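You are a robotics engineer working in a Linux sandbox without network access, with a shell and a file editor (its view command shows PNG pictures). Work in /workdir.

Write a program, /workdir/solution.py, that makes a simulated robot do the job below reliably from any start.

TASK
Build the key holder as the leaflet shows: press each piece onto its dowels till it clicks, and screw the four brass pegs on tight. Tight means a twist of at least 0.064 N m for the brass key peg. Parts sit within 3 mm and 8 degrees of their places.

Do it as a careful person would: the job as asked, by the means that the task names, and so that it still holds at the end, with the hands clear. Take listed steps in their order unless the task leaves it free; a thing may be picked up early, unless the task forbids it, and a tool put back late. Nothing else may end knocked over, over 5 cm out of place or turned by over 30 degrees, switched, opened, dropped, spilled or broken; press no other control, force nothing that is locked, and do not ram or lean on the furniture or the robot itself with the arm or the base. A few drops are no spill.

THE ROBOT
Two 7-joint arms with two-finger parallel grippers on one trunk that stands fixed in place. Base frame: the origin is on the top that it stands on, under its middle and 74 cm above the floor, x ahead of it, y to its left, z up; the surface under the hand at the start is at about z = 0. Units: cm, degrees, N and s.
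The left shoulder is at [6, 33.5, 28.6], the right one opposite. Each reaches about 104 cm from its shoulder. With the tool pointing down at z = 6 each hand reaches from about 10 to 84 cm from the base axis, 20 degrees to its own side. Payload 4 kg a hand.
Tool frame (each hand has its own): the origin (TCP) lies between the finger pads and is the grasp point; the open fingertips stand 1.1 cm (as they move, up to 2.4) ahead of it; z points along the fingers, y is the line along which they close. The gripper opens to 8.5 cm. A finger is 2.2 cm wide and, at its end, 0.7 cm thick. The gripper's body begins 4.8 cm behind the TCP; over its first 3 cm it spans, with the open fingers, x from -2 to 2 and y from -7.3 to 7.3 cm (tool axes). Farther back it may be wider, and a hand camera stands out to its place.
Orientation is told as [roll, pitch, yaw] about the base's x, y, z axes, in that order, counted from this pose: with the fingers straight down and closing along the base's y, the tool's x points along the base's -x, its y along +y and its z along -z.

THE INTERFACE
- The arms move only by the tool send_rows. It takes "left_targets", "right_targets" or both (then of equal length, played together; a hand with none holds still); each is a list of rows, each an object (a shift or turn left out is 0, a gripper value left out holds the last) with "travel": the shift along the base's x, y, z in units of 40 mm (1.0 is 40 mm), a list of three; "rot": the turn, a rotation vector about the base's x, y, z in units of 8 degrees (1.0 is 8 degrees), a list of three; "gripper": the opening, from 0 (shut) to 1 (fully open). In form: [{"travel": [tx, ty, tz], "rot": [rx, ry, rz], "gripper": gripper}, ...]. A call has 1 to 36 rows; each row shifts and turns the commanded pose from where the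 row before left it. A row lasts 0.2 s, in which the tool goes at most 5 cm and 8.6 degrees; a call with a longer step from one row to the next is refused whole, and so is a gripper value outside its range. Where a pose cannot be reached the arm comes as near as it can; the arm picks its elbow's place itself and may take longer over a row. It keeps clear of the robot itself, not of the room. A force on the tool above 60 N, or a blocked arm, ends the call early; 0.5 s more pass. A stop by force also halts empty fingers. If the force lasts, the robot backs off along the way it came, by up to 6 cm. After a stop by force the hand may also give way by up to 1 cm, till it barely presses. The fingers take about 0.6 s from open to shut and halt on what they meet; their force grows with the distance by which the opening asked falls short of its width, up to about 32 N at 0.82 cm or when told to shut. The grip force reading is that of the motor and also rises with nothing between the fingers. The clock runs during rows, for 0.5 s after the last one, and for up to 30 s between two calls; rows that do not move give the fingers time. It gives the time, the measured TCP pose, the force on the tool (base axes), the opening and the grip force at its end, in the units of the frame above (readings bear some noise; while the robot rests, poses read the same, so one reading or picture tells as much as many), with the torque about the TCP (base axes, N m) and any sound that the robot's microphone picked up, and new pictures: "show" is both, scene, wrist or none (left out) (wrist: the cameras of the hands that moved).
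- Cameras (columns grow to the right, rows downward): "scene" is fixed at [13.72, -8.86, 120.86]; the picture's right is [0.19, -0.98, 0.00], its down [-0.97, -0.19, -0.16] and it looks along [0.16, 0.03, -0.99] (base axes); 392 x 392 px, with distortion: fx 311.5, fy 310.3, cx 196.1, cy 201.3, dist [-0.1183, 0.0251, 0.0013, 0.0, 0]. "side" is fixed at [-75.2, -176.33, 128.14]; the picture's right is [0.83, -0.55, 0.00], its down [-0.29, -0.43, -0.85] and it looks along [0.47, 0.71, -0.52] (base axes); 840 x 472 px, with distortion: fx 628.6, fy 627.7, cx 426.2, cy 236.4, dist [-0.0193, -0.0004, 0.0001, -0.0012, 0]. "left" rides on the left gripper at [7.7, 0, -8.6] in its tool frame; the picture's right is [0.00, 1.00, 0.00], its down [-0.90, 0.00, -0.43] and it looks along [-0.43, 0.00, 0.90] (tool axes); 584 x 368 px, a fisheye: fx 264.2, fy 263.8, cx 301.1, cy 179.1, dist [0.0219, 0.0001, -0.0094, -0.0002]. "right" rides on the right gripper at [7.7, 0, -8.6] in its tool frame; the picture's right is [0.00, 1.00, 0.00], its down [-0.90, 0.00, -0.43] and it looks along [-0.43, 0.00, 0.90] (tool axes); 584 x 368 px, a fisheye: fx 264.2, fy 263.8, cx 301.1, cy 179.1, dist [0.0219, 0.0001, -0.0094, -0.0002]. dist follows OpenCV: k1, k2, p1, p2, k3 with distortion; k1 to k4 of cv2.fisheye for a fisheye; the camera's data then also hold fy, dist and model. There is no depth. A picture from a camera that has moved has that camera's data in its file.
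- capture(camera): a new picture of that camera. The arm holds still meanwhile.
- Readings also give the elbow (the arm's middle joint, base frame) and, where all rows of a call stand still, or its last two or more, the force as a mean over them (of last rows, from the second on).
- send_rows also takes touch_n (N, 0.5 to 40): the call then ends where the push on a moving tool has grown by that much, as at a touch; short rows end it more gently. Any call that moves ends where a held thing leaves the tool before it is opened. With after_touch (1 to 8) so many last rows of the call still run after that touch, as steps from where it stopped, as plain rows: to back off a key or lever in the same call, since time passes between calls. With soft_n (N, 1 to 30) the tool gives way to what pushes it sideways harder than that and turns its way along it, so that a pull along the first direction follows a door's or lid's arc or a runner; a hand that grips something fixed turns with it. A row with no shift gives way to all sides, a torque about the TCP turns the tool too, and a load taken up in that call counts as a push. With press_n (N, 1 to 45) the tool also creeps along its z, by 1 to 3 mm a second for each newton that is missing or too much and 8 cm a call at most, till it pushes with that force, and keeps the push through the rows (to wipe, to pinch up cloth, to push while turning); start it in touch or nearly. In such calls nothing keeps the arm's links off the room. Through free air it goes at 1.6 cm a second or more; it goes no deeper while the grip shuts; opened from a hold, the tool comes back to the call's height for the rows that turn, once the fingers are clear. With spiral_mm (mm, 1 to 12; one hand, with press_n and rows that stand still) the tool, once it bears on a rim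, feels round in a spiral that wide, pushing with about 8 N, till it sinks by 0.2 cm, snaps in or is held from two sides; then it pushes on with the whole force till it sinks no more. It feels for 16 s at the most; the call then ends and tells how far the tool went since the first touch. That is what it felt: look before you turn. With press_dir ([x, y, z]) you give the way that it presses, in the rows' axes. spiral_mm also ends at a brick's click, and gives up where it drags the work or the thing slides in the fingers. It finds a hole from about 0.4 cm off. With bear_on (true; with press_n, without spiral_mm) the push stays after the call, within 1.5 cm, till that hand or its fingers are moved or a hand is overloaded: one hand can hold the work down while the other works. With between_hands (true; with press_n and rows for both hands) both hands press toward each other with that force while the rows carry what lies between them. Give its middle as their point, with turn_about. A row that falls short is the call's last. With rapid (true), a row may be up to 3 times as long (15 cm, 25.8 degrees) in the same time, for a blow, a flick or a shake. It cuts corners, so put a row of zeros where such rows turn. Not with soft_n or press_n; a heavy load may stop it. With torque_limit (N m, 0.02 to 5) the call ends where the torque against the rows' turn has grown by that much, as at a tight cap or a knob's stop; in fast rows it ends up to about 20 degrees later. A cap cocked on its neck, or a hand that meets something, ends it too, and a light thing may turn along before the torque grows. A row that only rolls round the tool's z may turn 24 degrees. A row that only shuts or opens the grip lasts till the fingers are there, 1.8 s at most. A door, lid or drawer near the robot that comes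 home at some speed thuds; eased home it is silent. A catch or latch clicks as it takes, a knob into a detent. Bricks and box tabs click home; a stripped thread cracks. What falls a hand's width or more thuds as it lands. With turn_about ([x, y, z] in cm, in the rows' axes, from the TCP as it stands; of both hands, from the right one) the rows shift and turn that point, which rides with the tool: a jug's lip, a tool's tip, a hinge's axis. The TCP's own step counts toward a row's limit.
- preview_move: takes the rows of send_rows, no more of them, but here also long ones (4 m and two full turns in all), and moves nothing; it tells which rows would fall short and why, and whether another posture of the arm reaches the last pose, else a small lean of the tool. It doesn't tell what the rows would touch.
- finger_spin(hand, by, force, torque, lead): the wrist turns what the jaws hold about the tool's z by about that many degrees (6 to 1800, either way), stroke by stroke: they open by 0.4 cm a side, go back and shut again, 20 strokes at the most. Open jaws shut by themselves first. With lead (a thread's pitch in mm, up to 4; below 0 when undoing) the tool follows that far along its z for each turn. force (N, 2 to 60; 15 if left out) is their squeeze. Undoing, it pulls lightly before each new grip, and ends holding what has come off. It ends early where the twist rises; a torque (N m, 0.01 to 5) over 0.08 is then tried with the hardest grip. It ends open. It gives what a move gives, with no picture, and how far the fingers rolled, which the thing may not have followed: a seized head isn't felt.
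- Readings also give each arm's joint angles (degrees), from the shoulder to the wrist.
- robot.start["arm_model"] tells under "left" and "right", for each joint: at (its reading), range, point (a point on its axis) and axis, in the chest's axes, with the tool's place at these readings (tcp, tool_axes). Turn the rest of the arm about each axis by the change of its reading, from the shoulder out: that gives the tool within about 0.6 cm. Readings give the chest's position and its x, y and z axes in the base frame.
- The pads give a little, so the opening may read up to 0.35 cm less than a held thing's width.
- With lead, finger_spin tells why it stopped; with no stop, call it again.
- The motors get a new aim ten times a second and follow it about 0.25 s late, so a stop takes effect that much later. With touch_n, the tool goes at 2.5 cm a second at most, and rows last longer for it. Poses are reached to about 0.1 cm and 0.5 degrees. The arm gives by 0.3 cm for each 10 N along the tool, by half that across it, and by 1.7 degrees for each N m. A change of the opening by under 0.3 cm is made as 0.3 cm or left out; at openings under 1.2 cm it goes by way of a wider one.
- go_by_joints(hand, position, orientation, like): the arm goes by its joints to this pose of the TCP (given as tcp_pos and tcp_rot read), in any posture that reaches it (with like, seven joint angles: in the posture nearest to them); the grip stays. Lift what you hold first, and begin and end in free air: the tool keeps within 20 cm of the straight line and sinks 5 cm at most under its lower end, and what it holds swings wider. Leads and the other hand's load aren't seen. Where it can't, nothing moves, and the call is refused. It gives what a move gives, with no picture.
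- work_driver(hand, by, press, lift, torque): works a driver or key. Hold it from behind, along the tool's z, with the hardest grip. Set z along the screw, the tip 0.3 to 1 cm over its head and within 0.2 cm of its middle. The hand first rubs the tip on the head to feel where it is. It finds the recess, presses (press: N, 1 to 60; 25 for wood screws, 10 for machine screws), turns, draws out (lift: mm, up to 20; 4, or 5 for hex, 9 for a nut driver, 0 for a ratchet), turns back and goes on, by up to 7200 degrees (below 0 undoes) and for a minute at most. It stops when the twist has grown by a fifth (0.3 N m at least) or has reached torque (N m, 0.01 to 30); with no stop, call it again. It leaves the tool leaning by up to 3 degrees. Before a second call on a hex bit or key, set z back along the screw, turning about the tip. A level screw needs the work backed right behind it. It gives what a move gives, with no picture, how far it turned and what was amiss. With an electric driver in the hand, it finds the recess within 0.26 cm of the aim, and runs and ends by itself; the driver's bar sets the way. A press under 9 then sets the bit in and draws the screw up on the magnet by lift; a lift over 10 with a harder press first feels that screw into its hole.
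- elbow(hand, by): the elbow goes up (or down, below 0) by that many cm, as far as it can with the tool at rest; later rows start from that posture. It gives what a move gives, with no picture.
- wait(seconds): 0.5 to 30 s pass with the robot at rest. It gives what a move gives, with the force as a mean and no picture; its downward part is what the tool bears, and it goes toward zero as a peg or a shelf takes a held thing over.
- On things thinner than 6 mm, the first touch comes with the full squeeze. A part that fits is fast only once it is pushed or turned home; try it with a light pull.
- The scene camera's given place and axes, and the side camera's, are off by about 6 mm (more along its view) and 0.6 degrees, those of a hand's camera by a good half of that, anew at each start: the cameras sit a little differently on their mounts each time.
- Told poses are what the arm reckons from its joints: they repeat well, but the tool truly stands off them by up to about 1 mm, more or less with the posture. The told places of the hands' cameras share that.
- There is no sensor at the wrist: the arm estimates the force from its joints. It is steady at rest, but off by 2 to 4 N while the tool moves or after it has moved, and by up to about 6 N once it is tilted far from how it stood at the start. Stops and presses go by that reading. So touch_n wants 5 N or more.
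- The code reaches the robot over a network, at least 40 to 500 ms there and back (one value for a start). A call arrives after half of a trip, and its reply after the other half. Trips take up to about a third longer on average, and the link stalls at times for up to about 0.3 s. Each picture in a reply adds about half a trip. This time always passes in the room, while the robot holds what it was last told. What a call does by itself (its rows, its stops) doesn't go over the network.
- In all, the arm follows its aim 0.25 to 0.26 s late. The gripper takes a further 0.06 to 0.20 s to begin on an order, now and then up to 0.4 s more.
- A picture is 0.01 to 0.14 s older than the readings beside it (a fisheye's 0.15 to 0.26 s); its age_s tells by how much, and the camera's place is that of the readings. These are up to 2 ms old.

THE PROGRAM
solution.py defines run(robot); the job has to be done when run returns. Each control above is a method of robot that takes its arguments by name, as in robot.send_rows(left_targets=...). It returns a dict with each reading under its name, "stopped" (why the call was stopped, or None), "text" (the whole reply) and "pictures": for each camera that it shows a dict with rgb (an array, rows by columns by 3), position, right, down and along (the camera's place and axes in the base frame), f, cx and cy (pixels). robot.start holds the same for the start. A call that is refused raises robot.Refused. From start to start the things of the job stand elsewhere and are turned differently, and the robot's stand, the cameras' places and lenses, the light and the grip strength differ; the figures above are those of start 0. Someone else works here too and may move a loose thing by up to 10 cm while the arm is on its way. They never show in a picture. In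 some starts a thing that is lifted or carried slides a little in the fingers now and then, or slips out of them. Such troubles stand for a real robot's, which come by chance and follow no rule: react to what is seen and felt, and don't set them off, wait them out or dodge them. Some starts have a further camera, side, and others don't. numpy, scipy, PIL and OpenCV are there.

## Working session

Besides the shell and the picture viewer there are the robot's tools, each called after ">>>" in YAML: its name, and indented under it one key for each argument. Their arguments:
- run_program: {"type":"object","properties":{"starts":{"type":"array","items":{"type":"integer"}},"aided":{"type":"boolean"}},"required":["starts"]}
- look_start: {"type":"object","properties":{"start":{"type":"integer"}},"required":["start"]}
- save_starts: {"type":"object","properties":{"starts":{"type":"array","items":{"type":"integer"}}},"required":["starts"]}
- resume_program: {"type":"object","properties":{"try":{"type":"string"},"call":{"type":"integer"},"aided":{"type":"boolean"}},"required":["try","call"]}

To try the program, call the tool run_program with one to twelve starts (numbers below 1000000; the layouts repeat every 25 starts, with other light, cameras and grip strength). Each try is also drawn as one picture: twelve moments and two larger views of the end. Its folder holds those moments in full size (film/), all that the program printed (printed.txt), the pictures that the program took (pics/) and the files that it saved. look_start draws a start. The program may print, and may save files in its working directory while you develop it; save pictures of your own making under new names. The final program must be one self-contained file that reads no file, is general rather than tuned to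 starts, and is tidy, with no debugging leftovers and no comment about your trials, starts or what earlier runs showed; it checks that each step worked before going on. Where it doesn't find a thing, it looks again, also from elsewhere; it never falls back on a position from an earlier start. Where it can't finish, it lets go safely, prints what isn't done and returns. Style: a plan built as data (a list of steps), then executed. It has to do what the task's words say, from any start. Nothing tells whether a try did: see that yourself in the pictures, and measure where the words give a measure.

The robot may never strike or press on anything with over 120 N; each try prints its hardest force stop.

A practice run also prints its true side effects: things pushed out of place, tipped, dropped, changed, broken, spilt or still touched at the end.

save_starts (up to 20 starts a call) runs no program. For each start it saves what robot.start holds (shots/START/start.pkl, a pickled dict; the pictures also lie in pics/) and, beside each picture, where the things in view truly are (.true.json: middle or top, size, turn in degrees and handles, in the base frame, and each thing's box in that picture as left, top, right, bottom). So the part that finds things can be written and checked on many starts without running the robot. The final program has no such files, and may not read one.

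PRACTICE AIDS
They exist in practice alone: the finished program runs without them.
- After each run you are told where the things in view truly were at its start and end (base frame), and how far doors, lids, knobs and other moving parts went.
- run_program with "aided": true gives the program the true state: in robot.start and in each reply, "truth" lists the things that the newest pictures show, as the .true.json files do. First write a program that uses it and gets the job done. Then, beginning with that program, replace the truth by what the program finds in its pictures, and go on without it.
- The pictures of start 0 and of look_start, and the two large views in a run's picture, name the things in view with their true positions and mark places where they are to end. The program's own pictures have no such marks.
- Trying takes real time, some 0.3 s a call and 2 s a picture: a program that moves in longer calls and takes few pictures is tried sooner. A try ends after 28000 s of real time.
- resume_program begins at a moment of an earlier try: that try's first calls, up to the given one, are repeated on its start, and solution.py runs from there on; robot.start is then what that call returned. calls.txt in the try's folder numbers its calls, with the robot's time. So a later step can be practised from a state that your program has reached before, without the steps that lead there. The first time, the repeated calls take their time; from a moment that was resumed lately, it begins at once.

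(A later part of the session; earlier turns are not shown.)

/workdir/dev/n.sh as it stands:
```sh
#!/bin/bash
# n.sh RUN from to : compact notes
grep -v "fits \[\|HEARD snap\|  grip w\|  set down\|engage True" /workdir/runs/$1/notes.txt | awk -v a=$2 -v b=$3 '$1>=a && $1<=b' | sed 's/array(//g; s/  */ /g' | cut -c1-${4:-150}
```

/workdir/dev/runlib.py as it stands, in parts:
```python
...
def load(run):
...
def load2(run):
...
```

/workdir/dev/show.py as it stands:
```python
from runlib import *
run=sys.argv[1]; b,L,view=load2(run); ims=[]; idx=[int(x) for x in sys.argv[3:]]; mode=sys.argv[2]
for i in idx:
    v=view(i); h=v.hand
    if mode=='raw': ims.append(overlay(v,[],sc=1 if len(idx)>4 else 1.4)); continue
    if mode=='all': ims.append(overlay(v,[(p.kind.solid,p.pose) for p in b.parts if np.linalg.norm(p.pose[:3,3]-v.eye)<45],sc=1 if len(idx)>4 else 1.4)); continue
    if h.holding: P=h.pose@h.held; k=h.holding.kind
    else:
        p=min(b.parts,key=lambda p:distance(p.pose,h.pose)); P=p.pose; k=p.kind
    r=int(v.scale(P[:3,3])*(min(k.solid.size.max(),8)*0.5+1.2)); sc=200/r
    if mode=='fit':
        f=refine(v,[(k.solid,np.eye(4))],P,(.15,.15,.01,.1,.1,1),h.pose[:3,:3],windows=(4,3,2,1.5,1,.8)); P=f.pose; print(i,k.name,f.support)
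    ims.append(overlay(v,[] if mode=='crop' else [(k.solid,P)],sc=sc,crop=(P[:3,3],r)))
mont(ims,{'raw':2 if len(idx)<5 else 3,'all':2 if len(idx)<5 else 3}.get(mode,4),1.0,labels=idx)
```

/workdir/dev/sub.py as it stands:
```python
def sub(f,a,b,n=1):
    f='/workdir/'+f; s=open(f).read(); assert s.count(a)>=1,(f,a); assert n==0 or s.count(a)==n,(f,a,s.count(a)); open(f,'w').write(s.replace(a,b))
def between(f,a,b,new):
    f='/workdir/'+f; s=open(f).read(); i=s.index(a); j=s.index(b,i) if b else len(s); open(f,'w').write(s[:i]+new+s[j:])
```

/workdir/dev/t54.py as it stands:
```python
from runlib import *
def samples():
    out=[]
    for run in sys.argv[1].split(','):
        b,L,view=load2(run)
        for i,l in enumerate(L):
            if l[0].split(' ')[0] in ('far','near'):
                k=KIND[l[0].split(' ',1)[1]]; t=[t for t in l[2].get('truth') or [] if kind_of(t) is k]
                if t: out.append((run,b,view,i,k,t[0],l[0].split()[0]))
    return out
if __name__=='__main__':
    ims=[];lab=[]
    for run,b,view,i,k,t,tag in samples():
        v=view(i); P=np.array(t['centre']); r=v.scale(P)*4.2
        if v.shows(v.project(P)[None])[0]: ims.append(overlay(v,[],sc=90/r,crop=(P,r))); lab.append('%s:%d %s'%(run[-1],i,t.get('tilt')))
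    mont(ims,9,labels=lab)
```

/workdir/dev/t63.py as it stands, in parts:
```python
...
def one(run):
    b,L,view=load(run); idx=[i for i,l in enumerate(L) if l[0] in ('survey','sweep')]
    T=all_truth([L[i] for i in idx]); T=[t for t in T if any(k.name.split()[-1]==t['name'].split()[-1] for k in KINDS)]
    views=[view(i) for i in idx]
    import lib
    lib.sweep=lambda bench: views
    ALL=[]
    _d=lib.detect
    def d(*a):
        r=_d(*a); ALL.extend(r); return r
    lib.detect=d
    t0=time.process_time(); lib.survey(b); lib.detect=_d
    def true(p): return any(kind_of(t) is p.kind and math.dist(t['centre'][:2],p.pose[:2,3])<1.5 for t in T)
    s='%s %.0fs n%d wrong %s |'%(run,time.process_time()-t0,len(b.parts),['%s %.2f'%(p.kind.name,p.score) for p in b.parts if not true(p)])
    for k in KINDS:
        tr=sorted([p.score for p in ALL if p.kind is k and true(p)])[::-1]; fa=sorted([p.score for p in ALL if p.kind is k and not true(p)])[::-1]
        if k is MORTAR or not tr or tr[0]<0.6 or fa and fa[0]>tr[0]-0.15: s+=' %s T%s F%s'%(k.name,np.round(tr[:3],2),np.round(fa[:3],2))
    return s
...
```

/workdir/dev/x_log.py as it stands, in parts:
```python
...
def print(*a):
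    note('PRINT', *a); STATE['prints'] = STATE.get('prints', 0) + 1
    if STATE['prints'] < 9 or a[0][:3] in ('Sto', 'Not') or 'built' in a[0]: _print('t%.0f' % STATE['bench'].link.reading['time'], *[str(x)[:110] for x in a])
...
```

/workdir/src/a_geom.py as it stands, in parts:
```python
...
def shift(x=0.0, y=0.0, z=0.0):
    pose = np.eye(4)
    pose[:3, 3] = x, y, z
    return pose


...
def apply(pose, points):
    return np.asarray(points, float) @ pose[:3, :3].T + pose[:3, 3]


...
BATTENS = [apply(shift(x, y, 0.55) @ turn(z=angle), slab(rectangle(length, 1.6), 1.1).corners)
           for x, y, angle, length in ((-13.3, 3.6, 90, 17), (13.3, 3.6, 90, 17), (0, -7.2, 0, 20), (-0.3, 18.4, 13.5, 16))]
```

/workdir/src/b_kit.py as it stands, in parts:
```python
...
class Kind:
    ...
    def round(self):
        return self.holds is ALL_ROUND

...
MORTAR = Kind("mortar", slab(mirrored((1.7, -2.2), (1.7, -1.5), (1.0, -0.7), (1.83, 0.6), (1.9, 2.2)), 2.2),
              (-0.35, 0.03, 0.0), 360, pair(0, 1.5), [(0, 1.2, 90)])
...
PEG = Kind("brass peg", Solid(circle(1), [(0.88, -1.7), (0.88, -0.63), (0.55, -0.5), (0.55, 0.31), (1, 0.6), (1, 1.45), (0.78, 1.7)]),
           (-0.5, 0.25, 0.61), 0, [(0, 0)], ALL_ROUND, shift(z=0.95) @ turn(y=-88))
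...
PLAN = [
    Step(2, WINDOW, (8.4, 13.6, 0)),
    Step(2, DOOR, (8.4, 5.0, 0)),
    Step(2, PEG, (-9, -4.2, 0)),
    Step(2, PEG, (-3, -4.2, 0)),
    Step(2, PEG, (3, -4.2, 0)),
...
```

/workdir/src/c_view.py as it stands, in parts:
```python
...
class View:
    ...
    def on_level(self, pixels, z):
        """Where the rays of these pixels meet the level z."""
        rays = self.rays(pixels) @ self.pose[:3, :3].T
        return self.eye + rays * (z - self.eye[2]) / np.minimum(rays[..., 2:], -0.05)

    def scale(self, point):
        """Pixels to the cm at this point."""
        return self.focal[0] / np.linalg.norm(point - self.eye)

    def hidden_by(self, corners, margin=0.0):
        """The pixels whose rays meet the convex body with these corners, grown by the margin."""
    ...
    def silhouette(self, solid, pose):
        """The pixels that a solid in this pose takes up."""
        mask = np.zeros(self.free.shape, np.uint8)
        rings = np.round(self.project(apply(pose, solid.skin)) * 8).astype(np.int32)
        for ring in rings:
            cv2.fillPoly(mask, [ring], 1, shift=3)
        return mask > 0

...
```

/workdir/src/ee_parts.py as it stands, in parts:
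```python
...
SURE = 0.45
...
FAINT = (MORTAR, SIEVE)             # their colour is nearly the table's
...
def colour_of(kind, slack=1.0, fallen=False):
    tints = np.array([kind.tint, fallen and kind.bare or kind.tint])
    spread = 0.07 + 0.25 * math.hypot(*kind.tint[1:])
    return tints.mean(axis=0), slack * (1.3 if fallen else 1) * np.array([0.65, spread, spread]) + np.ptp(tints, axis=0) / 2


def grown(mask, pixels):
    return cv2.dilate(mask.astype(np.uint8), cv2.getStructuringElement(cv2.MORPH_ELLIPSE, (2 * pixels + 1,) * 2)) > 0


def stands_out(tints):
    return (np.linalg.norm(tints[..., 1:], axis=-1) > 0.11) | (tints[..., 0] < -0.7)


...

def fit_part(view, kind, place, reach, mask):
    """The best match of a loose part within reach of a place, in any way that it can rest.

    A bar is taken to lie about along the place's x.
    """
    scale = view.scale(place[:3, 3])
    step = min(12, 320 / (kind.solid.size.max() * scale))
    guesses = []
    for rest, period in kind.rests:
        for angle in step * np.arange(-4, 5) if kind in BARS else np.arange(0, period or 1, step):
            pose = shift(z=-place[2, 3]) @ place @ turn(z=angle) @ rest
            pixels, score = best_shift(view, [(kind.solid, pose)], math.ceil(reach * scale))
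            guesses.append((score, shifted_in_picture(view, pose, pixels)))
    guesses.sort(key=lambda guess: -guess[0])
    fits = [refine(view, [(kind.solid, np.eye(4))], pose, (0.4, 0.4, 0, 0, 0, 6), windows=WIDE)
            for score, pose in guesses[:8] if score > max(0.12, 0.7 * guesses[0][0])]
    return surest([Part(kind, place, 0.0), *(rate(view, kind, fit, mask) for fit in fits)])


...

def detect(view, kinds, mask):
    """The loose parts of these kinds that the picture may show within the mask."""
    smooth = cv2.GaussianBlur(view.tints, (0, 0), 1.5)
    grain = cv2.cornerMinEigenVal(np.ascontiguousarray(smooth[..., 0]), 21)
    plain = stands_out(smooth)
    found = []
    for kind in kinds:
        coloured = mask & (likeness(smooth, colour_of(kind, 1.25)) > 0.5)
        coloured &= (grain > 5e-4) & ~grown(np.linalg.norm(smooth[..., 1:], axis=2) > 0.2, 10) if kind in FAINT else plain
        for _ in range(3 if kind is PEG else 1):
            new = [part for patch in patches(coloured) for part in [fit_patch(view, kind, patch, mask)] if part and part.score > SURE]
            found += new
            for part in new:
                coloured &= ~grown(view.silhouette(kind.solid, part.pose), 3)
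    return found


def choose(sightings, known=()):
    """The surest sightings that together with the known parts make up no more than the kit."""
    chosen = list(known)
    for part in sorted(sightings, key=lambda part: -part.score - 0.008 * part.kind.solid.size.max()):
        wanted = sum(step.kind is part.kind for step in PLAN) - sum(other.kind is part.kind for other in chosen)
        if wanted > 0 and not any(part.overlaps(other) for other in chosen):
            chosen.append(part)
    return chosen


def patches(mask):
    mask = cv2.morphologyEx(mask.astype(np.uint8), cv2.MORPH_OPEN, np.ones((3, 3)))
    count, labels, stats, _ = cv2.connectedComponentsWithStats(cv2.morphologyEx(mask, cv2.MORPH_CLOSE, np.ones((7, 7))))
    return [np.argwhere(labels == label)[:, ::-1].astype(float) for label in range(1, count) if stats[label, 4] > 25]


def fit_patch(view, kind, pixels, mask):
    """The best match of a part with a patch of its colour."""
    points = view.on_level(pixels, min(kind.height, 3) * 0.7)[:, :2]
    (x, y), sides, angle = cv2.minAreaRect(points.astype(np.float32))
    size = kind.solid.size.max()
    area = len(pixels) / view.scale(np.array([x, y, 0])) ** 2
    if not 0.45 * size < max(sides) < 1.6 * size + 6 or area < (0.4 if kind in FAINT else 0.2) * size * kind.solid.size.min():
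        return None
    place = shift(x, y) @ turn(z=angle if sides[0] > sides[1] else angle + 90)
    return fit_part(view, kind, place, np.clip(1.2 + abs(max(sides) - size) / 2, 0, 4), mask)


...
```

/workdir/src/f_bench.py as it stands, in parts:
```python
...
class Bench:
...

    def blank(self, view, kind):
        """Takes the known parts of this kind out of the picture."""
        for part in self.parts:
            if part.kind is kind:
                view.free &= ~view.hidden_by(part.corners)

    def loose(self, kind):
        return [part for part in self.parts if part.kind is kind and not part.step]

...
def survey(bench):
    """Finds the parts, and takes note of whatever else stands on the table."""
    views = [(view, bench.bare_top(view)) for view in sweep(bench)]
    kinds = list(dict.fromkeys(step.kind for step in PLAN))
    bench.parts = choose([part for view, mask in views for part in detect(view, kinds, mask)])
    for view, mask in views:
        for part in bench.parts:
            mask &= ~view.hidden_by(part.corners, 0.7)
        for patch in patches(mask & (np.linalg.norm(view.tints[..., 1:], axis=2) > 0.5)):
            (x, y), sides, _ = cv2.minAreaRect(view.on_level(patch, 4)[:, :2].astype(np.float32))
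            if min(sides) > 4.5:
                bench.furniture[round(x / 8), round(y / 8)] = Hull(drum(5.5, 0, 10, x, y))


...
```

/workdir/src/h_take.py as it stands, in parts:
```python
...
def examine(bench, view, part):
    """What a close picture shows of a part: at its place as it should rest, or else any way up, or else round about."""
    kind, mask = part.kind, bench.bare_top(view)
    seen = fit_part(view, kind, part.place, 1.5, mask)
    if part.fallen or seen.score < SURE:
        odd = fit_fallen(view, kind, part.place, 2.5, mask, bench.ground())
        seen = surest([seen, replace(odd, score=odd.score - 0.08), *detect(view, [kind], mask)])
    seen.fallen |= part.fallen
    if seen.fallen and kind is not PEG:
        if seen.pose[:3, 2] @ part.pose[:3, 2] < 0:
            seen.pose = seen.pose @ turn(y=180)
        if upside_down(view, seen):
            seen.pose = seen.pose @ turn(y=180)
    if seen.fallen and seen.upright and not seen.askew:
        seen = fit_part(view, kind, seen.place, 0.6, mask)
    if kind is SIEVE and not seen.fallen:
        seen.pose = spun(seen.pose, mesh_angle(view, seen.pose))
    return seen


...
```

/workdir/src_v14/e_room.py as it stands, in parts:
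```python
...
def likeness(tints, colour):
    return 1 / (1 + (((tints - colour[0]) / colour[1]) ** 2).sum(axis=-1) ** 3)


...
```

View /workdir/pics/m.png

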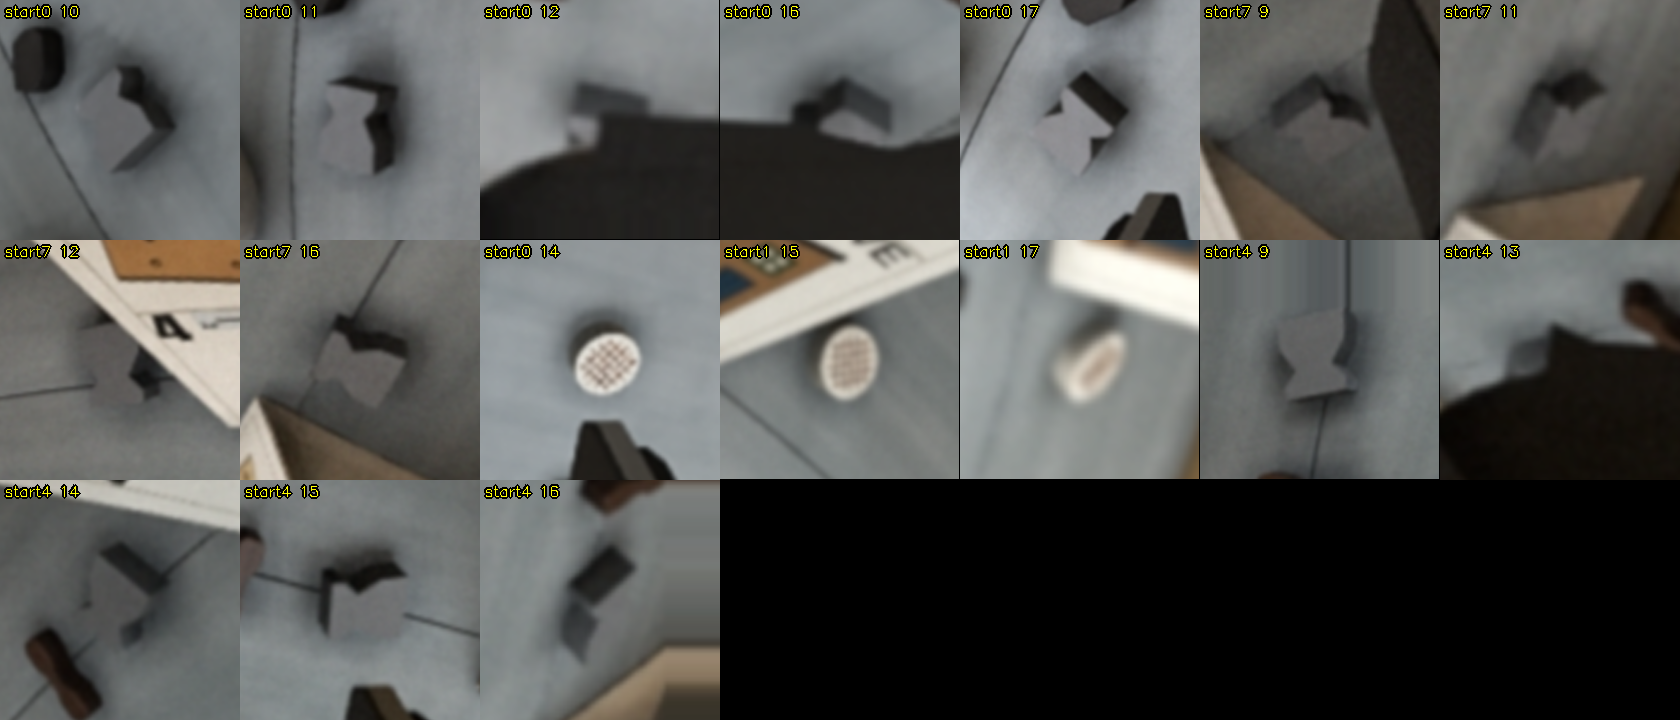

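```bash
cd /workdir; rm -rf src_v15; cp -r src src_v15; cat dev/sub.py; python - <<'E'
import sys; sys.path.insert(0,'dev')
from sub import *
between('src/ee_parts.py','def detect(','def choose(','''def detect(view, kind, mask):
    """The loose parts of this kind that the picture may show within the mask."""
    smooth = cv2.GaussianBlur(view.tints, (0, 0), 1.5)
    coloured = mask & view.free & (likeness(smooth, colour_of(kind, 1.25)) > 0.5)
    if kind in FAINT:
        rough = cv2.cornerMinEigenVal(np.ascontiguousarray(smooth[..., 0]), 21) > 1.5e-3
        plain = ~grown(np.linalg.norm(smooth[..., 1:], axis=2) > 0.2, 10)
        cells = np.round(view.on_level(view.pixels[coloured & rough & plain], 1.5)[:, :2] / 4) * 4
        parts = [fit_part(view, kind, shift(*cell), 2.5, mask, 0.22) for cell, count in zip(*np.unique(cells, axis=0, return_counts=True))
                 if count > 2 * view.scale(np.r_[cell, 0]) ** 2]
        return [part for part in parts if part.score > SURE]
    found = []
    coloured &= stands_out(smooth)
    for _ in range(3 if kind is PEG else 1):
        new = [part for patch in patches(coloured) for part in [fit_patch(view, kind, patch, mask)] if part and part.score > SURE]
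        found += new
        for part in new:
            coloured &= ~grown(view.silhouette(kind.solid, part.pose), 3)
    return found


''')
sub('src/ee_parts.py','def fit_part(view, kind, place, reach, mask):','def fit_part(view, kind, place, reach, mask, least=0.12):')
sub('src/ee_parts.py','if score > max(0.12, 0.7','if score > max(least, 0.7')
sub('src/ee_parts.py','area < (0.4 if kind in FAINT else 0.2) * size','area < 0.2 * size')
between('src/f_bench.py','    def blank(','    def loose(','''    def blank(self, view, kind):
        """Takes the known things that could pass for a part of this kind out of the picture."""
        bodies = [part.corners for part in self.parts if part.kind is kind or kind in FAINT]
        for corners in bodies + [apply(self.board, corners) for corners in BATTENS if kind in FAINT]:
            view.free &= ~view.hidden_by(corners, 0.25 * (kind in FAINT))

''')
sub('src/f_bench.py','''    kinds = list(dict.fromkeys(step.kind for step in PLAN))
    bench.parts = choose([part for view, mask in views for part in detect(view, kinds, mask)])
    for view, mask in views:
''','''    kinds = list(dict.fromkeys(step.kind for step in PLAN if step.kind not in FAINT))
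    bench.parts = choose([part for view, mask in views for kind in kinds for part in detect(view, kind, mask)])
    for view, _ in views:
        bench.blank(view, MORTAR)
    bench.parts = choose([part for view, mask in views for kind in FAINT for part in detect(view, kind, mask)], bench.parts)
    for view, mask in views:
''')
sub('src/f_bench.py','detect(view, [kind], mask)','detect(view, kind, mask)')
sub('src/h_take.py','detect(view, [kind], mask)','detect(view, kind, mask)')
E
cd dev; sed -i 's/if k is MORTAR or/if k in FAINT or/' t63.py; OMP_NUM_THREADS=1 OPENBLAS_NUM_THREADS=1 python t63.py
```

```text
def sub(f,a,b,n=1):
    f='/workdir/'+f; s=open(f).read(); assert s.count(a)>=1,(f,a); assert n==0 or s.count(a)==n,(f,a,s.count(a)); open(f,'w').write(s.replace(a,b))
def between(f,a,b,new):
    f='/workdir/'+f; s=open(f).read(); i=s.index(a); j=s.index(b,i) if b else len(s); open(f,'w').write(s[:i]+new+s[j:])
011_start10 25s n16 wrong [] | sieve T[0.79 0.79 0.79] F[] mortar T[0.81 0.81 0.81] F[0.47]
011_start16 19s n16 wrong [] | sieve T[0.91 0.9  0.9 ] F[] mortar T[0.68 0.64 0.63] F[0.45]
011_start22 19s n16 wrong [] | sieve T[0.82 0.82 0.72] F[] mortar T[0.84 0.83 0.72] F[]
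011_start8 22s n16 wrong [] | door T[0.58 0.5 ] F[] sieve T[0.93 0.81 0.8 ] F[] mortar T[0.87 0.86 0.86] F[]
012_start0 19s n16 wrong [] | sieve T[0.93 0.93 0.93] F[] mortar T[0.76 0.76 0.76] F[]
012_start1 23s n16 wrong [] | sieve T[0.76 0.76 0.76] F[] pestle T[0.76 0.67] F[0.63 0.51 0.48] mortar T[0.8  0.79 0.79] F[]
013_start1 18s n16 wrong [] | sieve T[0.65 0.64 0.47] F[] mortar T[0.72 0.72 0.61] F[]
013_start2 22s n16 wrong [] | sieve T[0.88 0.88 0.88] F[] mortar T[0.79 0.79 0.79] F[]
013_start4 22s n16 wrong [] | sieve T[0.83 0.83 0.82] F[] mortar T[0.75 0.72 0.71] F[0.46]
014_start3 22s n16 wrong [] | sieve T[0.82 0.81 0.74] F[] mortar T[0.9 0.9 0.9] F[]
014_start6 19s n16 wrong [] | sieve T[0.88 0.88 0.66] F[] mortar T[0.84 0.83 0.83] F[]
015_start1 19s n16 wrong [] | sieve T[0.67 0.67 0.67] F[] mortar T[0.69 0.69 0.61] F[]
015_start4 22s n16 wrong [] | sieve T[0.86 0.86 0.86] F[] mortar T[0.76 0.76 0.76] F[0.5  0.47]
016_start4 20s n16 wrong [] | sieve T[0.87 0.87 0.87] F[] mortar T[0.73 0.72 0.72] F[]
017_start0 18s n16 wrong [] | sieve T[0.71 0.71] F[] mortar T[0.82 0.82 0.75] F[]
017_start2 25s n16 wrong [] | sieve T[0.9 0.9 0.9] F[] mortar T[0.83 0.83 0.75] F[]
017_start3 18s n16 wrong [] | sieve T[0.72 0.71 0.71] F[] mortar T[0.89 0.89 0.89] F[]
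017_start7 22s n16 wrong [] | sieve T[0.87 0.87 0.85] F[] mortar T[0.83 0.82 0.82] F[]
```

```bash
cd /workdir; cat dev/t55.py; cat dev/t57.py; dev/n.sh 017_start2 640 760 170; echo;  dev/n.sh 017_start3 170 230 170
```

```text
from t54 import *
S=samples()
for run,i,P in (('013_start2',21,(37.6,-7.2,2.5,15)),('012_start0',21,(43.6,-41,2.1,90)),('012_start0',22,(43.6,-41,2.1,90))):
    b,L,view=load2(run); S.append((run,b,view,i,WINDOW,dict(centre=P[:3],tilt=P[3]),'far'))
ims=[];lab=[]; rng=np.random.default_rng(0)
for run,b,view,i,k,t,tag in S:
    v=view(i); P=np.array(t['centre']); r=v.scale(P)*4.6
    if not v.shows(v.project(P)[None])[0]: continue
    b.parts=[p for p in b.parts if p.kind is not k]
    e,reach,z=(6,9,1.5) if tag=='far' else (.7,2,P[2])
    t0=time.time(); p=fit_fallen(v,k,shift(*(P[:2]+rng.uniform(-e,e,2)),z),reach,b.bare_top(v),b.ground())
    ud=upside_down(v,p); a=angle_between(p.pose[:3,2],UP)
    print(run[-1],i,tag,k.name[:6],'%.1fs'%(time.time()-t0),'s%.2f'%p.score,(p.pose[:3,3]-P).round(1),round(180-a if ud else a),t.get('tilt'))
    ims.append(overlay(v,[(k.solid,p.pose)],sc=90/r,crop=(P,r))); lab.append('%s:%d %.2f'%(run[-1],i,p.score))
mont(ims,10,labels=lab)
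from runlib import *
import lib
G=lib.__dict__; _rate=G['rate']; last={}
def rate(view,kind,fit,mask,fallen=False):
    p=_rate(view,kind,fit,mask,fallen); ins=view.tints[view.silhouette(kind.solid,fit.pose)&view.free]
    p.info='sup %.2f seen %.2f col %.2f %s'%(fit.support,fit.seen,likeness(ins.mean(axis=0),colour_of(kind,fallen=fallen)),ins.mean(axis=0).round(2)) if len(ins) else ''
    return p
G['rate']=rate
ims=[];lab=[]
for run in sys.argv[1].split(','):
    b,L,view=load2(run)
    for i,l in enumerate(L):
        if l[0]=='sight':
            v=view(i); h=v.hand; p=min((p for p in b.parts if not p.step),key=lambda p:distance(p.pose,h.pose)-0.3*p.kind.solid.size.max())
            s=fit_part(v,p.kind,shift(*p.pose[:2,3])@turn(z=heading(p.pose[:3,0])),1.5,b.bare_top(v))
            if s.score<0.66:
                print(run,i,p.kind.name,'%.2f'%s.score,getattr(s,'info',''))
                r=v.scale(p.pose[:3,3])*4.6; ims.append(overlay(v,[(p.kind.solid,s.pose)],sc=110/r,crop=(p.pose[:3,3],r))); lab.append('%s:%d %.2f'%(run[-1],i,s.score))
mont(ims,8,labels=lab)
 642 c246 p38 sight brass peg ('0.73', [0.08, 0.08, 0. ]), '')
 652 c249 p39 sight brass peg ('0.77', [-0.09, -0.07, -0. ]), '')
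 665 c252 p40 sight brass peg ('0.74', [0.08, 0.07, 0. ]), '')
 674 c255 p41 sight brass peg ('0.78', [-0.1 , -0.09, 0. ]), '')
 687 c258 p42 sight brass peg ('0.75', [0.13, 0.08, 0. ]), '')
 697 c261 p43 sight brass peg ('0.81', [-0.09, -0.07, -0. ]), '')
 709 c264 p44 sight brass peg ('0.74', [0.09, 0.06, 0. ]), '')
 709 c264 p44 PRINT Trying again, as the brass peg is not to be made out.
 719 c267 p45 sight brass peg ('0.81', [-0.09, -0.05, -0. ]), '')
 731 c270 p46 sight brass peg ('0.77', [0.08, 0.07, 0. ]), '')
 741 c273 p47 sight brass peg ('0.81', [-0.1 , -0.11, -0. ]), '')
 754 c276 p48 sight brass peg ('0.75', [0.12, 0.1 , 0. ]), '')

 172 c90 p21 press {'press_n': 32} went [-0.01 0.22 0.19] -0.10 F [-2.4, -5.1, 33.1] 
 180 c95 p21 press {'press_n': 44} went [0.06 0.92 0.3 ] -0.31 F [6.5, -9.9, 42.2] 
 187 c100 p21 press {'press_n': 44} went [0.02 0.28 0.14] -0.00 F [-4.4, -8.3, 44.4] 
 188 c101 p21 take window fit right at [38.82 -2.29 2. ] r45 t133 l1 w4.20 -> [39.09 -2.32 2. ] t133 c0.5
 192 c103 p21 PRINT Trying again, as the fingers met something by the window.
 199 c107 p22 holes True
 199 c107 p22 sight window ('0.80', [-0.34, 0.17, 0.72]), 'FALLEN tilt 159')
 199 c107 p22 take window set down right at [38.48 -2.12 2.72] r45 t223 l5 w4.20 -> [ 58.61 -33.85 2.1 ] t240 c5.9
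 226 c121 p23 holes True
 226 c121 p23 sight window ('0.78', [ 0.12, -0.3 , 0.01]), 'FALLEN tilt 90')
```

```bash
cd /workdir; dev/n.sh 017_start3 100 420 170; echo; dev/n.sh 017_start2 590 645 170;  dev/n.sh 017_start2 760 900 170 | head -20
```

```text
 122 c66 p20 sight window ('0.83', [ 0.03, 0.02, -0. ]), '')
 122 c66 p20 take window fit right at [ 30.31 -25.99 0.8 ] r25 t157 l0 w4.20 -> [39.09 -2.32 2. ] t133 c0.5
 135 c74 p21 line_up held [-0.07 -0.09 0. -0. 0. 0.01] miss [ 0. 0.08 1.21 -0.18 0.34 -0.1 ]
 143 c81 p21 lower h0.75 F [-0.5, -0.5, 1.3]
 160 c82 p21 press {'press_n': 14, 'spiral_mm': 2.5} went [-0.01 -0.27 0.34] 1.40 F [1.6, -2.1, 7.7] 
 162 c83 p21 press {'press_n': 20} went [0.14 0.01 0.57] -1.00 F [0.9, -2.5, 15.2] 
 165 c85 p21 push_home
 172 c90 p21 press {'press_n': 32} went [-0.01 0.22 0.19] -0.10 F [-2.4, -5.1, 33.1] 
 180 c95 p21 press {'press_n': 44} went [0.06 0.92 0.3 ] -0.31 F [6.5, -9.9, 42.2] 
 187 c100 p21 press {'press_n': 44} went [0.02 0.28 0.14] -0.00 F [-4.4, -8.3, 44.4] 
 188 c101 p21 take window fit right at [38.82 -2.29 2. ] r45 t133 l1 w4.20 -> [39.09 -2.32 2. ] t133 c0.5
 192 c103 p21 PRINT Trying again, as the fingers met something by the window.
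 199 c107 p22 holes True
 199 c107 p22 sight window ('0.80', [-0.34, 0.17, 0.72]), 'FALLEN tilt 159')
 199 c107 p22 take window set down right at [38.48 -2.12 2.72] r45 t223 l5 w4.20 -> [ 58.61 -33.85 2.1 ] t240 c5.9
 226 c121 p23 holes True
 226 c121 p23 sight window ('0.78', [ 0.12, -0.3 , 0.01]), 'FALLEN tilt 90')
 235 c124 p24 holes True
 235 c124 p24 sight window ('0.80', [ 0.03, -0.09, -0.02]), 'FALLEN tilt 90')
 243 c127 p25 holes True
 243 c127 p25 sight window ('0.77', [-0.03, 0.11, 0.02]), 'FALLEN tilt 90')
 251 c130 p26 holes False
 251 c130 p26 sight window ('0.64', [ 0.43, -0.78, 0.16]), 'FALLEN tilt 118')
 256 c133 p27 holes False
 256 c133 p27 sight window ('0.56', [ 0.27, -0.43, -0.1 ]), 'FALLEN tilt 150')
 262 c136 p28 holes False
 262 c136 p28 sight window ('0.78', [-0.5 , 0.95, -0.45]), 'FALLEN tilt 91')
 267 c139 p29 holes False
 267 c139 p29 sight window ('0.81', [-0.21, 0.15, 0.39]), 'FALLEN tilt 90')
 267 c139 p29 take window set down right at [ 58.72 -34.24 2.11] r52 t58 l26 w4.20 -> [ 55.6 -30.86 0.8 ] t242 c8.1
 294 c151 p30 holes False
 294 c151 p30 sight window ('0.85', [-0.08, -0.13, -0. ]), '')
 294 c151 p30 take window fit right at [ 55.52 -30.98 0.8 ] r50 t151 l0 w4.20 -> [39.09 -2.32 2. ] t223 c0.7
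 310 c160 p31 line_up held [-0.07 -0.01 0. -0. 0. 0.18] miss [-0.04 -0.15 1.24 -0.07 0.16 -0.06]
 320 c170 p31 lower h0.70 F [-0.6, 1.7, -0.3]
 323 c171 p31 press {'press_n': 14, 'spiral_mm': 2.5} went [-0.04 0.03 0.7 ] 0.00 F [1.4, 0.2, 1.0] ): SANK
 326 c174 p32 seated True 0.86/1.00 [-0.01 -0. -0. 0. -0. 0.25]
 331 c177 p33 sight door ('0.90', [ 0.22, 0.05, -0. ]), '')
 331 c177 p33 take door set down left at [18.3 42.62 0.8 ] r16 t247 l32 w4.20 -> [34.27 56.06 0.8 ] t158 c4.2
 352 c189 p34 sight door ('0.71', [-0.01, 0. , 0. ]), '')
 352 c189 p34 take door fit left at [34.26 56.07 0.8 ] r36 t158 l0 w4.20 -> [30.49 -2.35 2. ] t236 c-1.7
 374 c201 p35 line_up held [-0.04 0.06 0. -0. 0. -0.19] miss [ 0.04 0.04 1.16 0.5 -0.38 -0.26]
 386 c211 p35 lower h0.06 F [0.5, -0.4, 2.4]
 387 c212 p35 press {'press_n': 14} went [-0.04 0. 0.12] 0.00 F [-3.7, 1.7, 11.6] 
 390 c215 p36 seated True 0.83/1.00 [-0.02 -0.01 -0. -0. -0. 0.08]
 398 c219 p37 sight brass peg ('0.73', [-0.17, -0.02, 0. ]), '')
 403 c222 p38 sight brass peg ('0.70', [ 0. , -0.01, -0. ]), '')
 403 c222 p38 take brass peg set down right at [ 43.9 -29.19 0.95] r39 t205 l20 w2.00 -> [ 55.59 -27.86 1.7 ] t268 c7.0

 621 c239 p35 screwed None 1047.0 ['the twist at the wrist rose to']
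 621 c240 p36 seated True 0.79/1.00 [ 0. -0.01 -0. 0. -0. 0.62]
 630 c243 p37 sight brass peg ('0.80', [ 0.1 , -0.26, -0. ]), '')
 642 c246 p38 sight brass peg ('0.73', [0.08, 0.08, 0. ]), '')
 763 c279 p49 sight brass peg ('0.84', [-0.11, -0.03, -0. ]), '')
 763 c279 p49 take brass peg set down right at [ 15.29 -34.19 0.95] r10 t139 l32 w2.00 -> [ 38.47 -53.04 1.7 ] t261 c9.7
 793 c291 p50 sight brass peg ('0.78', [0.01, 0.08, 0. ]), '')
 793 c291 p50 take brass peg fit right at [ 38.48 -52.96 1.7 ] r38 t169 l0 w2.00 -> [21.32 -2.02 2.9 ] t124 c-1.4
 812 c300 p51 line_up held [-0.12 0.06 -0. -0. 0. -0.02] miss [ 0.11 -0.05 1.21 -0.89 0.37 0.34]
 826 c310 p51 lower h0.27 F [-0.9, -0.6, 1.3]
 827 c311 p51 press {'press_n': 8} went [-0. -0. 0.01] 0.00 F [-1.2, -1.5, 6.5] 
```

```bash
cd /workdir; grep -h -B1 "spiral_mm" runs/01[5-7]*/notes.txt | grep -v "^--" | sed 's/array(//g; s/  */ /g' | awk '/lower/{h=$5} /spiral/{print h, $0}' | cut -c1-200 | sed "s/{'press_n': //; s/'spiral_mm': 2.5}//" ; cd dev; python - <<'E'
from runlib import *
C=pickle.load(open('../runs/017_start3/calls.pkl','rb'))
print(C[81][3]['text'][:700])
b,L,view=load2('017_start3')
for i in range(20,30): print(i,[(t['centre'],t['yaw'],t['tilt']) for t in L[i][2]['truth'] if 'wind' in t['name']])
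E
```

```text
  187 c100 p22 press 14,  went [-0.01 0.02 0.69] -0.00 F [1.4, -0.9, 1.3] ): SANK
h0.62  257 c144 p27 press 14,  went [-0.06 0.01 0.68] 0.60 F [-0.2, -1.3, 2.8] : SANK
h0.31  356 c195 p32 press 8,  went [0.11 0.08 0.02] 0.10 F [-0.5, -0.9, 0.1] ): SANK
h0.25  551 c248 p36 press 8,  went [ 0.09 -0.07 0.11] -0.50 F [1.5, 2.5, 4.2] 
h0.73  565 c256 p37 press 8,  went [-0.09 -0.18 0.61] -0.20 F [1.2, 0.2, 1.1] ): SANK
h0.79  753 c312 p42 press 8,  went [-0.18 -0.19 0.58] -0.10 F [0.4, -0.4, 0.2] ): SANK
h0.24  976 c378 p47 press 8,  went [-0.03 0.1 0.09] -0.50 F [2.3, 2.2, 0.9] 
h0.91 1000 c393 p48 press 8,  went [ 0.05 -0.27 -0.01] -0.30 F [-0.3, 1.9, 1.5] ): SANK
h0.91 1017 c394 p48 press 8,  went [-0.6 -0.04 0.12] 1.10 F [2.3, 3.5, 4.6] 
h0.53 1414 c600 p71 press 8,  went [-0.32 -0.48 0.54] 0.00 F [0.4, 0.5, 1.1] ): SANK
h0.53  188 c101 p23 press 14,  went [-0.04 -0.03 0.15] -0.00 F [0.3, 2.0, 2.4] ): SANK
h0.53  228 c128 p26 press 14,  went [-0.03 -0.01 0.11] -0.00 F [0.0, -1.2, 1.1] : SANK
h0.90  301 c169 p30 press 8,  went [0.36 0.01 0.58] 0.00 F [-0.8, -0.4, 1.8] ): SANK
h0.31  494 c226 p34 press 8,  went [0. 0.07 0.13] 0.20 F [-5.2, 0.8, 6.2] 
h0.31  193 c106 p24 press 14,  went [-0.11 0.06 0.75] -0.10 F [-0.7, 1.6, 2.6] ): SANK
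h0.31  237 c133 p27 press 14,  went [-0.04 -0.02 0.65] 0.10 F [-0.5, 0.1, -0.7] : SANK
h0.88  316 c177 p31 press 8,  went [ 0.18 -0.27 0.6 ] -0.10 F [-1.8, 0.3, 2.2] ): SANK
h0.79  964 c398 p51 press 8,  went [-0.25 0.06 0.59] 0.10 F [-1.3, 2.2, 1.5] ): SANK
h0.79 1109 c439 p54 press 14,  went [-0.1 0.05 0.71] -0.00 F [-1.0, 1.6, 0.6] ): SANK
h0.56 1222 c520 p67 press 14,  went [-0.01 0.08 0.76] 0.00 F [1.5, 1.3, 0.8] : SANK
h0.56 1488 c687 p86 press 14,  went [-0.06 -0.04 0.73] -0.00 F [1.1, 3.1, 0.2] ): SANK
h0.56 1550 c729 p92 press 14,  went [0. 0.09 0.72] -0.40 F [0.5, 1.6, 0.5] ): SANK
h0.56 1602 c757 p95 press 14,  went [-0.1 -0.02 0.69] 0.10 F [-1.4, 2.2, 1.8] ): SANK
h0.56  156 c87 p20 press 14,  went [-0.05 -0.12 0.75] -0.60 F [0.7, -0.6, 2.2] ): SANK
h0.56  197 c111 p23 press 14,  went [0.09 0.06 0.68] 0.00 F [0.5, -0.2, 3.5] : SANK
h0.82  671 c280 p38 press 8,  went [-0.17 -0.18 0.56] 0.10 F [1.4, 0.2, 1.4] ): SANK
h0.82 1039 c398 p47 press 14,  went [-0.16 0.13 0.87] 0.10 F [-0.6, 0.8, 4.1] ): SANK
h1.76 1284 c552 p67 press 14,  went [-0.14 0.14 1.28] 0.30 F [0.9, 0.3, 1.6] : SANK
h1.93 1330 c582 p70 press 14,  went [-0.39 -0.04 1.36] -0.40 F [1.3, 1.1, 2.8] : SANK
h1.93 1333 c583 p70 press 14,  went [0.23 0.06 0.64] 0.40 F [-1.0, -1.6, 3.8] : SANK
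h1.93 1495 c688 p81 press 14,  went [-0.07 0.07 0.72] 0.10 F [0.4, 0.3, 2.3] ): SANK
h1.93  207 c104 p24 press 14,  went [-0.02 0.07 0.7 ] 0.01 F [-1.7, 0.9, -0.4] ): SANK
h1.93  248 c126 p27 press 14,  went [-0.12 0.01 0.69] -0.10 F [0.8, -1.6, 1.6] : SANK
h1.93 1264 c463 p63 press 14,  went [-0.29 0.09 0.77] 0.60 F [0.7, -1.2, 1.9] : SANK
h1.93 1303 c488 p66 press 14,  went [-0. -0.04 0.67] 0.10 F [0.3, -0.7, 2.8] : SANK
h1.70 1340 c508 p69 press 14,  went [-0.27 0.01 1.06] 0.30 F [-2.5, 0.0, 2.0] : SANK
h1.70 1346 c509 p69 press 14,  went [0.14 0.11 0.79] -0.30 F [-0.7, -0.9, 2.7] : SANK
h1.70 1398 c537 p72 press 14,  went [-0.24 -0.01 2. ] 0.20 F [0.1, -1.9, 2.0] : SANK
h1.70 1513 c606 p80 press 14,  went [0.04 0.06 0.76] -0.10 F [0.0, -1.8, 0.9] : SANK
h1.70 1696 c704 p90 press 14,  went [-0.04 0.16 0.72] 0.30 F [0.7, 0.3, 1.4] ): SANK
h0.75  160 c82 p21 press 14,  went [-0.01 -0.27 0.34] 1.40 F [1.6, -2.1, 7.7] 
h0.75  323 c171 p31 press 14,  went [-0.04 0.03 0.7 ] 0.00 F [1.4, 0.2, 1.0] ): SANK
h0.71  687 c329 p46 press 8,  went [-0.06 -0.2 0.54] -0.10 F [1.5, 0.4, -0.7] ): SANK
h0.71 1372 c575 p67 press 14,  went [-0.09 -0.02 0.67] -0.10 F [0.3, -0.7, 0.8] : SANK
h0.66 1458 c630 p74 press 14,  went [-0.04 0.03 0.98] 0.10 F [0.7, 1.0, 1.0] : SANK
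h0.66 1537 c676 p78 press 14,  went [-0.07 -0.02 0.76] -0.00 F [1.0, 1.1, 0.8] : SANK
h0.66 1740 c801 p90 press 14,  went [-0.02 0.06 0.71] -0.70 F [1.4, 1.6, 1.0] ): SANK
h0.66 1777 c825 p93 press 14,  went [-0.05 0.09 0.77] 0.20 F [-0.9, 3.2, -0.1] ): SANK
h0.66  247 c104 p22 press 14,  went [-0.03 0.1 0.73] 0.00 F [-0.8, -0.7, 1.9] ): SANK
h0.66  295 c131 p25 press 14,  went [0. 0. 0.67] -0.00 F [0.5, -0.3, 1.8] : SANK
h0.80  449 c199 p30 press 8,  went [0.05 0.02 0.52] -0.41 F [-1.3, -0.7, 1.1] ): SANK
h0.74 1073 c360 p42 press 8,  went [ 0.1 -0.08 0.6 ] 0.90 F [2.8, -3.1, 5.1] 
h0.74 1277 c426 p48 press 14,  went [-0.13 0.01 0.72] -0.00 F [0.8, -1.0, 0.9] : SANK
h0.62 1645 c575 p78 press 14,  went [-0.1 -0.14 0.75] 0.10 F [1.0, -1.7, 3.4] : SANK
h0.62 2118 c810 p101 press 14,  went [-0.26 -0.1 0.81] -0.40 F [2.9, -1.6, 1.5] : SANK
h0.62 2186 c837 p104 press 14,  went [0.01 0.08 0.74] 0.00 F [-1.4, -1.7, 0.9] : SANK
time: 159.8
left_tcp_pos: [57.95, 63.04, 15.03]
left_tcp_rot: [-0.1, 0.1, -150.2]
left_force: [-0.9, 0.5, 0.8]
left_mean force: [-0.89, 0.48, 0.68]
left_moment: [-0.03, -0.27, 0.0]
left_width: 8.53
left_gripper_force: 0.0
left_joint angles: [-20.8, 47.5, 19.8, 65.0, -15.3, 69.9, 10.0]
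left_elbow: [34.89, 44.6, 56.88]
right_tcp_pos: [38.89, -2.41, 4.24]
right_tcp_rot: [0.7, 0.4, -88.5]
right_force: [1.6, -2.1, 7.7]
right_mean force: [0.03, -0.23, 7.0]
right_moment: [-0.13, -0.11, -0.01]
right_width: 4.21
right_gripper_force: 22.9
right_joint angles: [29.8, 41.5, -19.5, 105.6, 22.5, 36.0, 28.4]
right_elbow: [30.29, -19.69, 60.3]
right joints allow a turn about the tool's z of: [280.0, -180.0]

20 [([39.0, -2.3, 3.3], 180.0, 0)]
21 [([38.5, -2.2, 2.7], -179.0, 20)]
22 [([58.7, -34.2, 2.1], -71.0, 90)]
23 [([58.7, -34.2, 2.1], -71.0, 90)]
24 [([58.7, -34.2, 2.1], -71.0, 90)]
25 [([58.7, -34.2, 2.1], -71.0, 90)]
26 [([58.7, -34.2, 2.1], -71.0, 90)]
27 [([58.7, -34.2, 2.1], -71.0, 90)]
28 [([58.7, -34.2, 2.1], -71.0, 90)]
29 [([55.6, -31.0, 0.8], -58.0, 0)]
```

```bash
cd /workdir; grep -h -B4 -A5 "engage False" runs/01[2-7]*/notes.txt | grep -v "fits\|line_up" | sed 's/array(//g; s/  */ /g' | cut -c1-150 | head -50; cd dev; python show.py 017_start3 crop 20 21 22 23 24 25 26 27
```

```text
1414 c641 p80 lower h0.76 F [-0.3, 2.2, 0.1]
1432 c642 p80 press {'press_n': 14, 'spiral_mm': 2.5} went [-0.03 -0.16 0.19] 0.80 F [-1.8, 4.9, 5.3] 
1433 c643 p80 engage False
1447 c656 p81 lower h0.57 F [-2.2, 2.7, -1.1]
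1464 c657 p81 press {'press_n': 14, 'spiral_mm': 2.5} went [ 0.18 -0.13 0.22] 0.10 F [-2.9, 4.7, 6.8] 
1466 c658 p81 engage False
1466 c658 p81 PRINT Trying again, as the roof does not find its dowels.
1479 c665 p81 set down
1490 c670 p82 sight roof True [0.52 0.02 0. ]
1490 c670 p82 take roof fit left at [ 42.01 -18.07 2. ] r64 t245 l0 w1.40 -> [42.31 5.91 3.2 ] t143 c3.5
1495 c673 p82 grip w1.41 F30
--
 534 c247 p36 lower h0.25 F [1.6, -0.5, 1.3]
 551 c248 p36 press {'press_n': 8, 'spiral_mm': 2.5} went [ 0.09 -0.07 0.11] -0.50 F [1.5, 2.5, 4.2] 
 552 c249 p36 engage False
 560 c255 p37 lower h0.73 F [-1.4, -0.5, 0.9]
 565 c256 p37 press {'press_n': 8, 'spiral_mm': 2.5} went [-0.09 -0.18 0.61] -0.20 F [1.2, 0.2, 1.1] ): SANK
 565 c256 p37 engage True
--
 959 c377 p47 lower h0.24 F [1.6, -0.2, 1.3]
 976 c378 p47 press {'press_n': 8, 'spiral_mm': 2.5} went [-0.03 0.1 0.09] -0.50 F [2.3, 2.2, 0.9] 
 978 c379 p47 engage False
 993 c392 p48 lower h0.91 F [0.0, 1.9, 0.8]
1000 c393 p48 press {'press_n': 8, 'spiral_mm': 2.5} went [ 0.05 -0.27 -0.01] -0.30 F [-0.3, 1.9, 1.5] ): SANK
1017 c394 p48 press {'press_n': 8, 'spiral_mm': 2.5} went [-0.6 -0.04 0.12] 1.10 F [2.3, 3.5, 4.6] 
1019 c395 p48 engage False
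1019 c395 p48 PRINT Trying again, as the peg does not find its stud.
1032 c401 p48 set down
1036 c404 p49 sight brass peg ('0.72', [ 0.07, 0.06, -0. ]), '')
1036 c404 p49 take brass peg fit right at [ 53.58 -35.86 1.7 ] r48 t193 l0 w2.00 -> [21.25 -7.99 2.9 ] t134 c-1.8
1044 c407 p49 grip w1.96 F26
--
 477 c225 p34 lower h0.31 F [-0.2, -0.5, 2.4]
 494 c226 p34 press {'press_n': 8, 'spiral_mm': 2.5} went [0. 0.07 0.13] 0.20 F [-5.2, 0.8, 6.2] 
 496 c227 p34 engage False
 499 c230 p35 PRINT Trying again, as the brass peg does not sit in the fingers as it was taken.
 513 c237 p35 set down
 524 c242 p36 sight brass peg ('0.78', [-0.06, 0.04, 0. ]), '')
 524 c242 p36 take brass peg fit left at [ 41.44 -24.04 1.7 ] r67 t179 l0 w2.00 -> [21.32 8.94 2.9 ] t237 c-1.9
```

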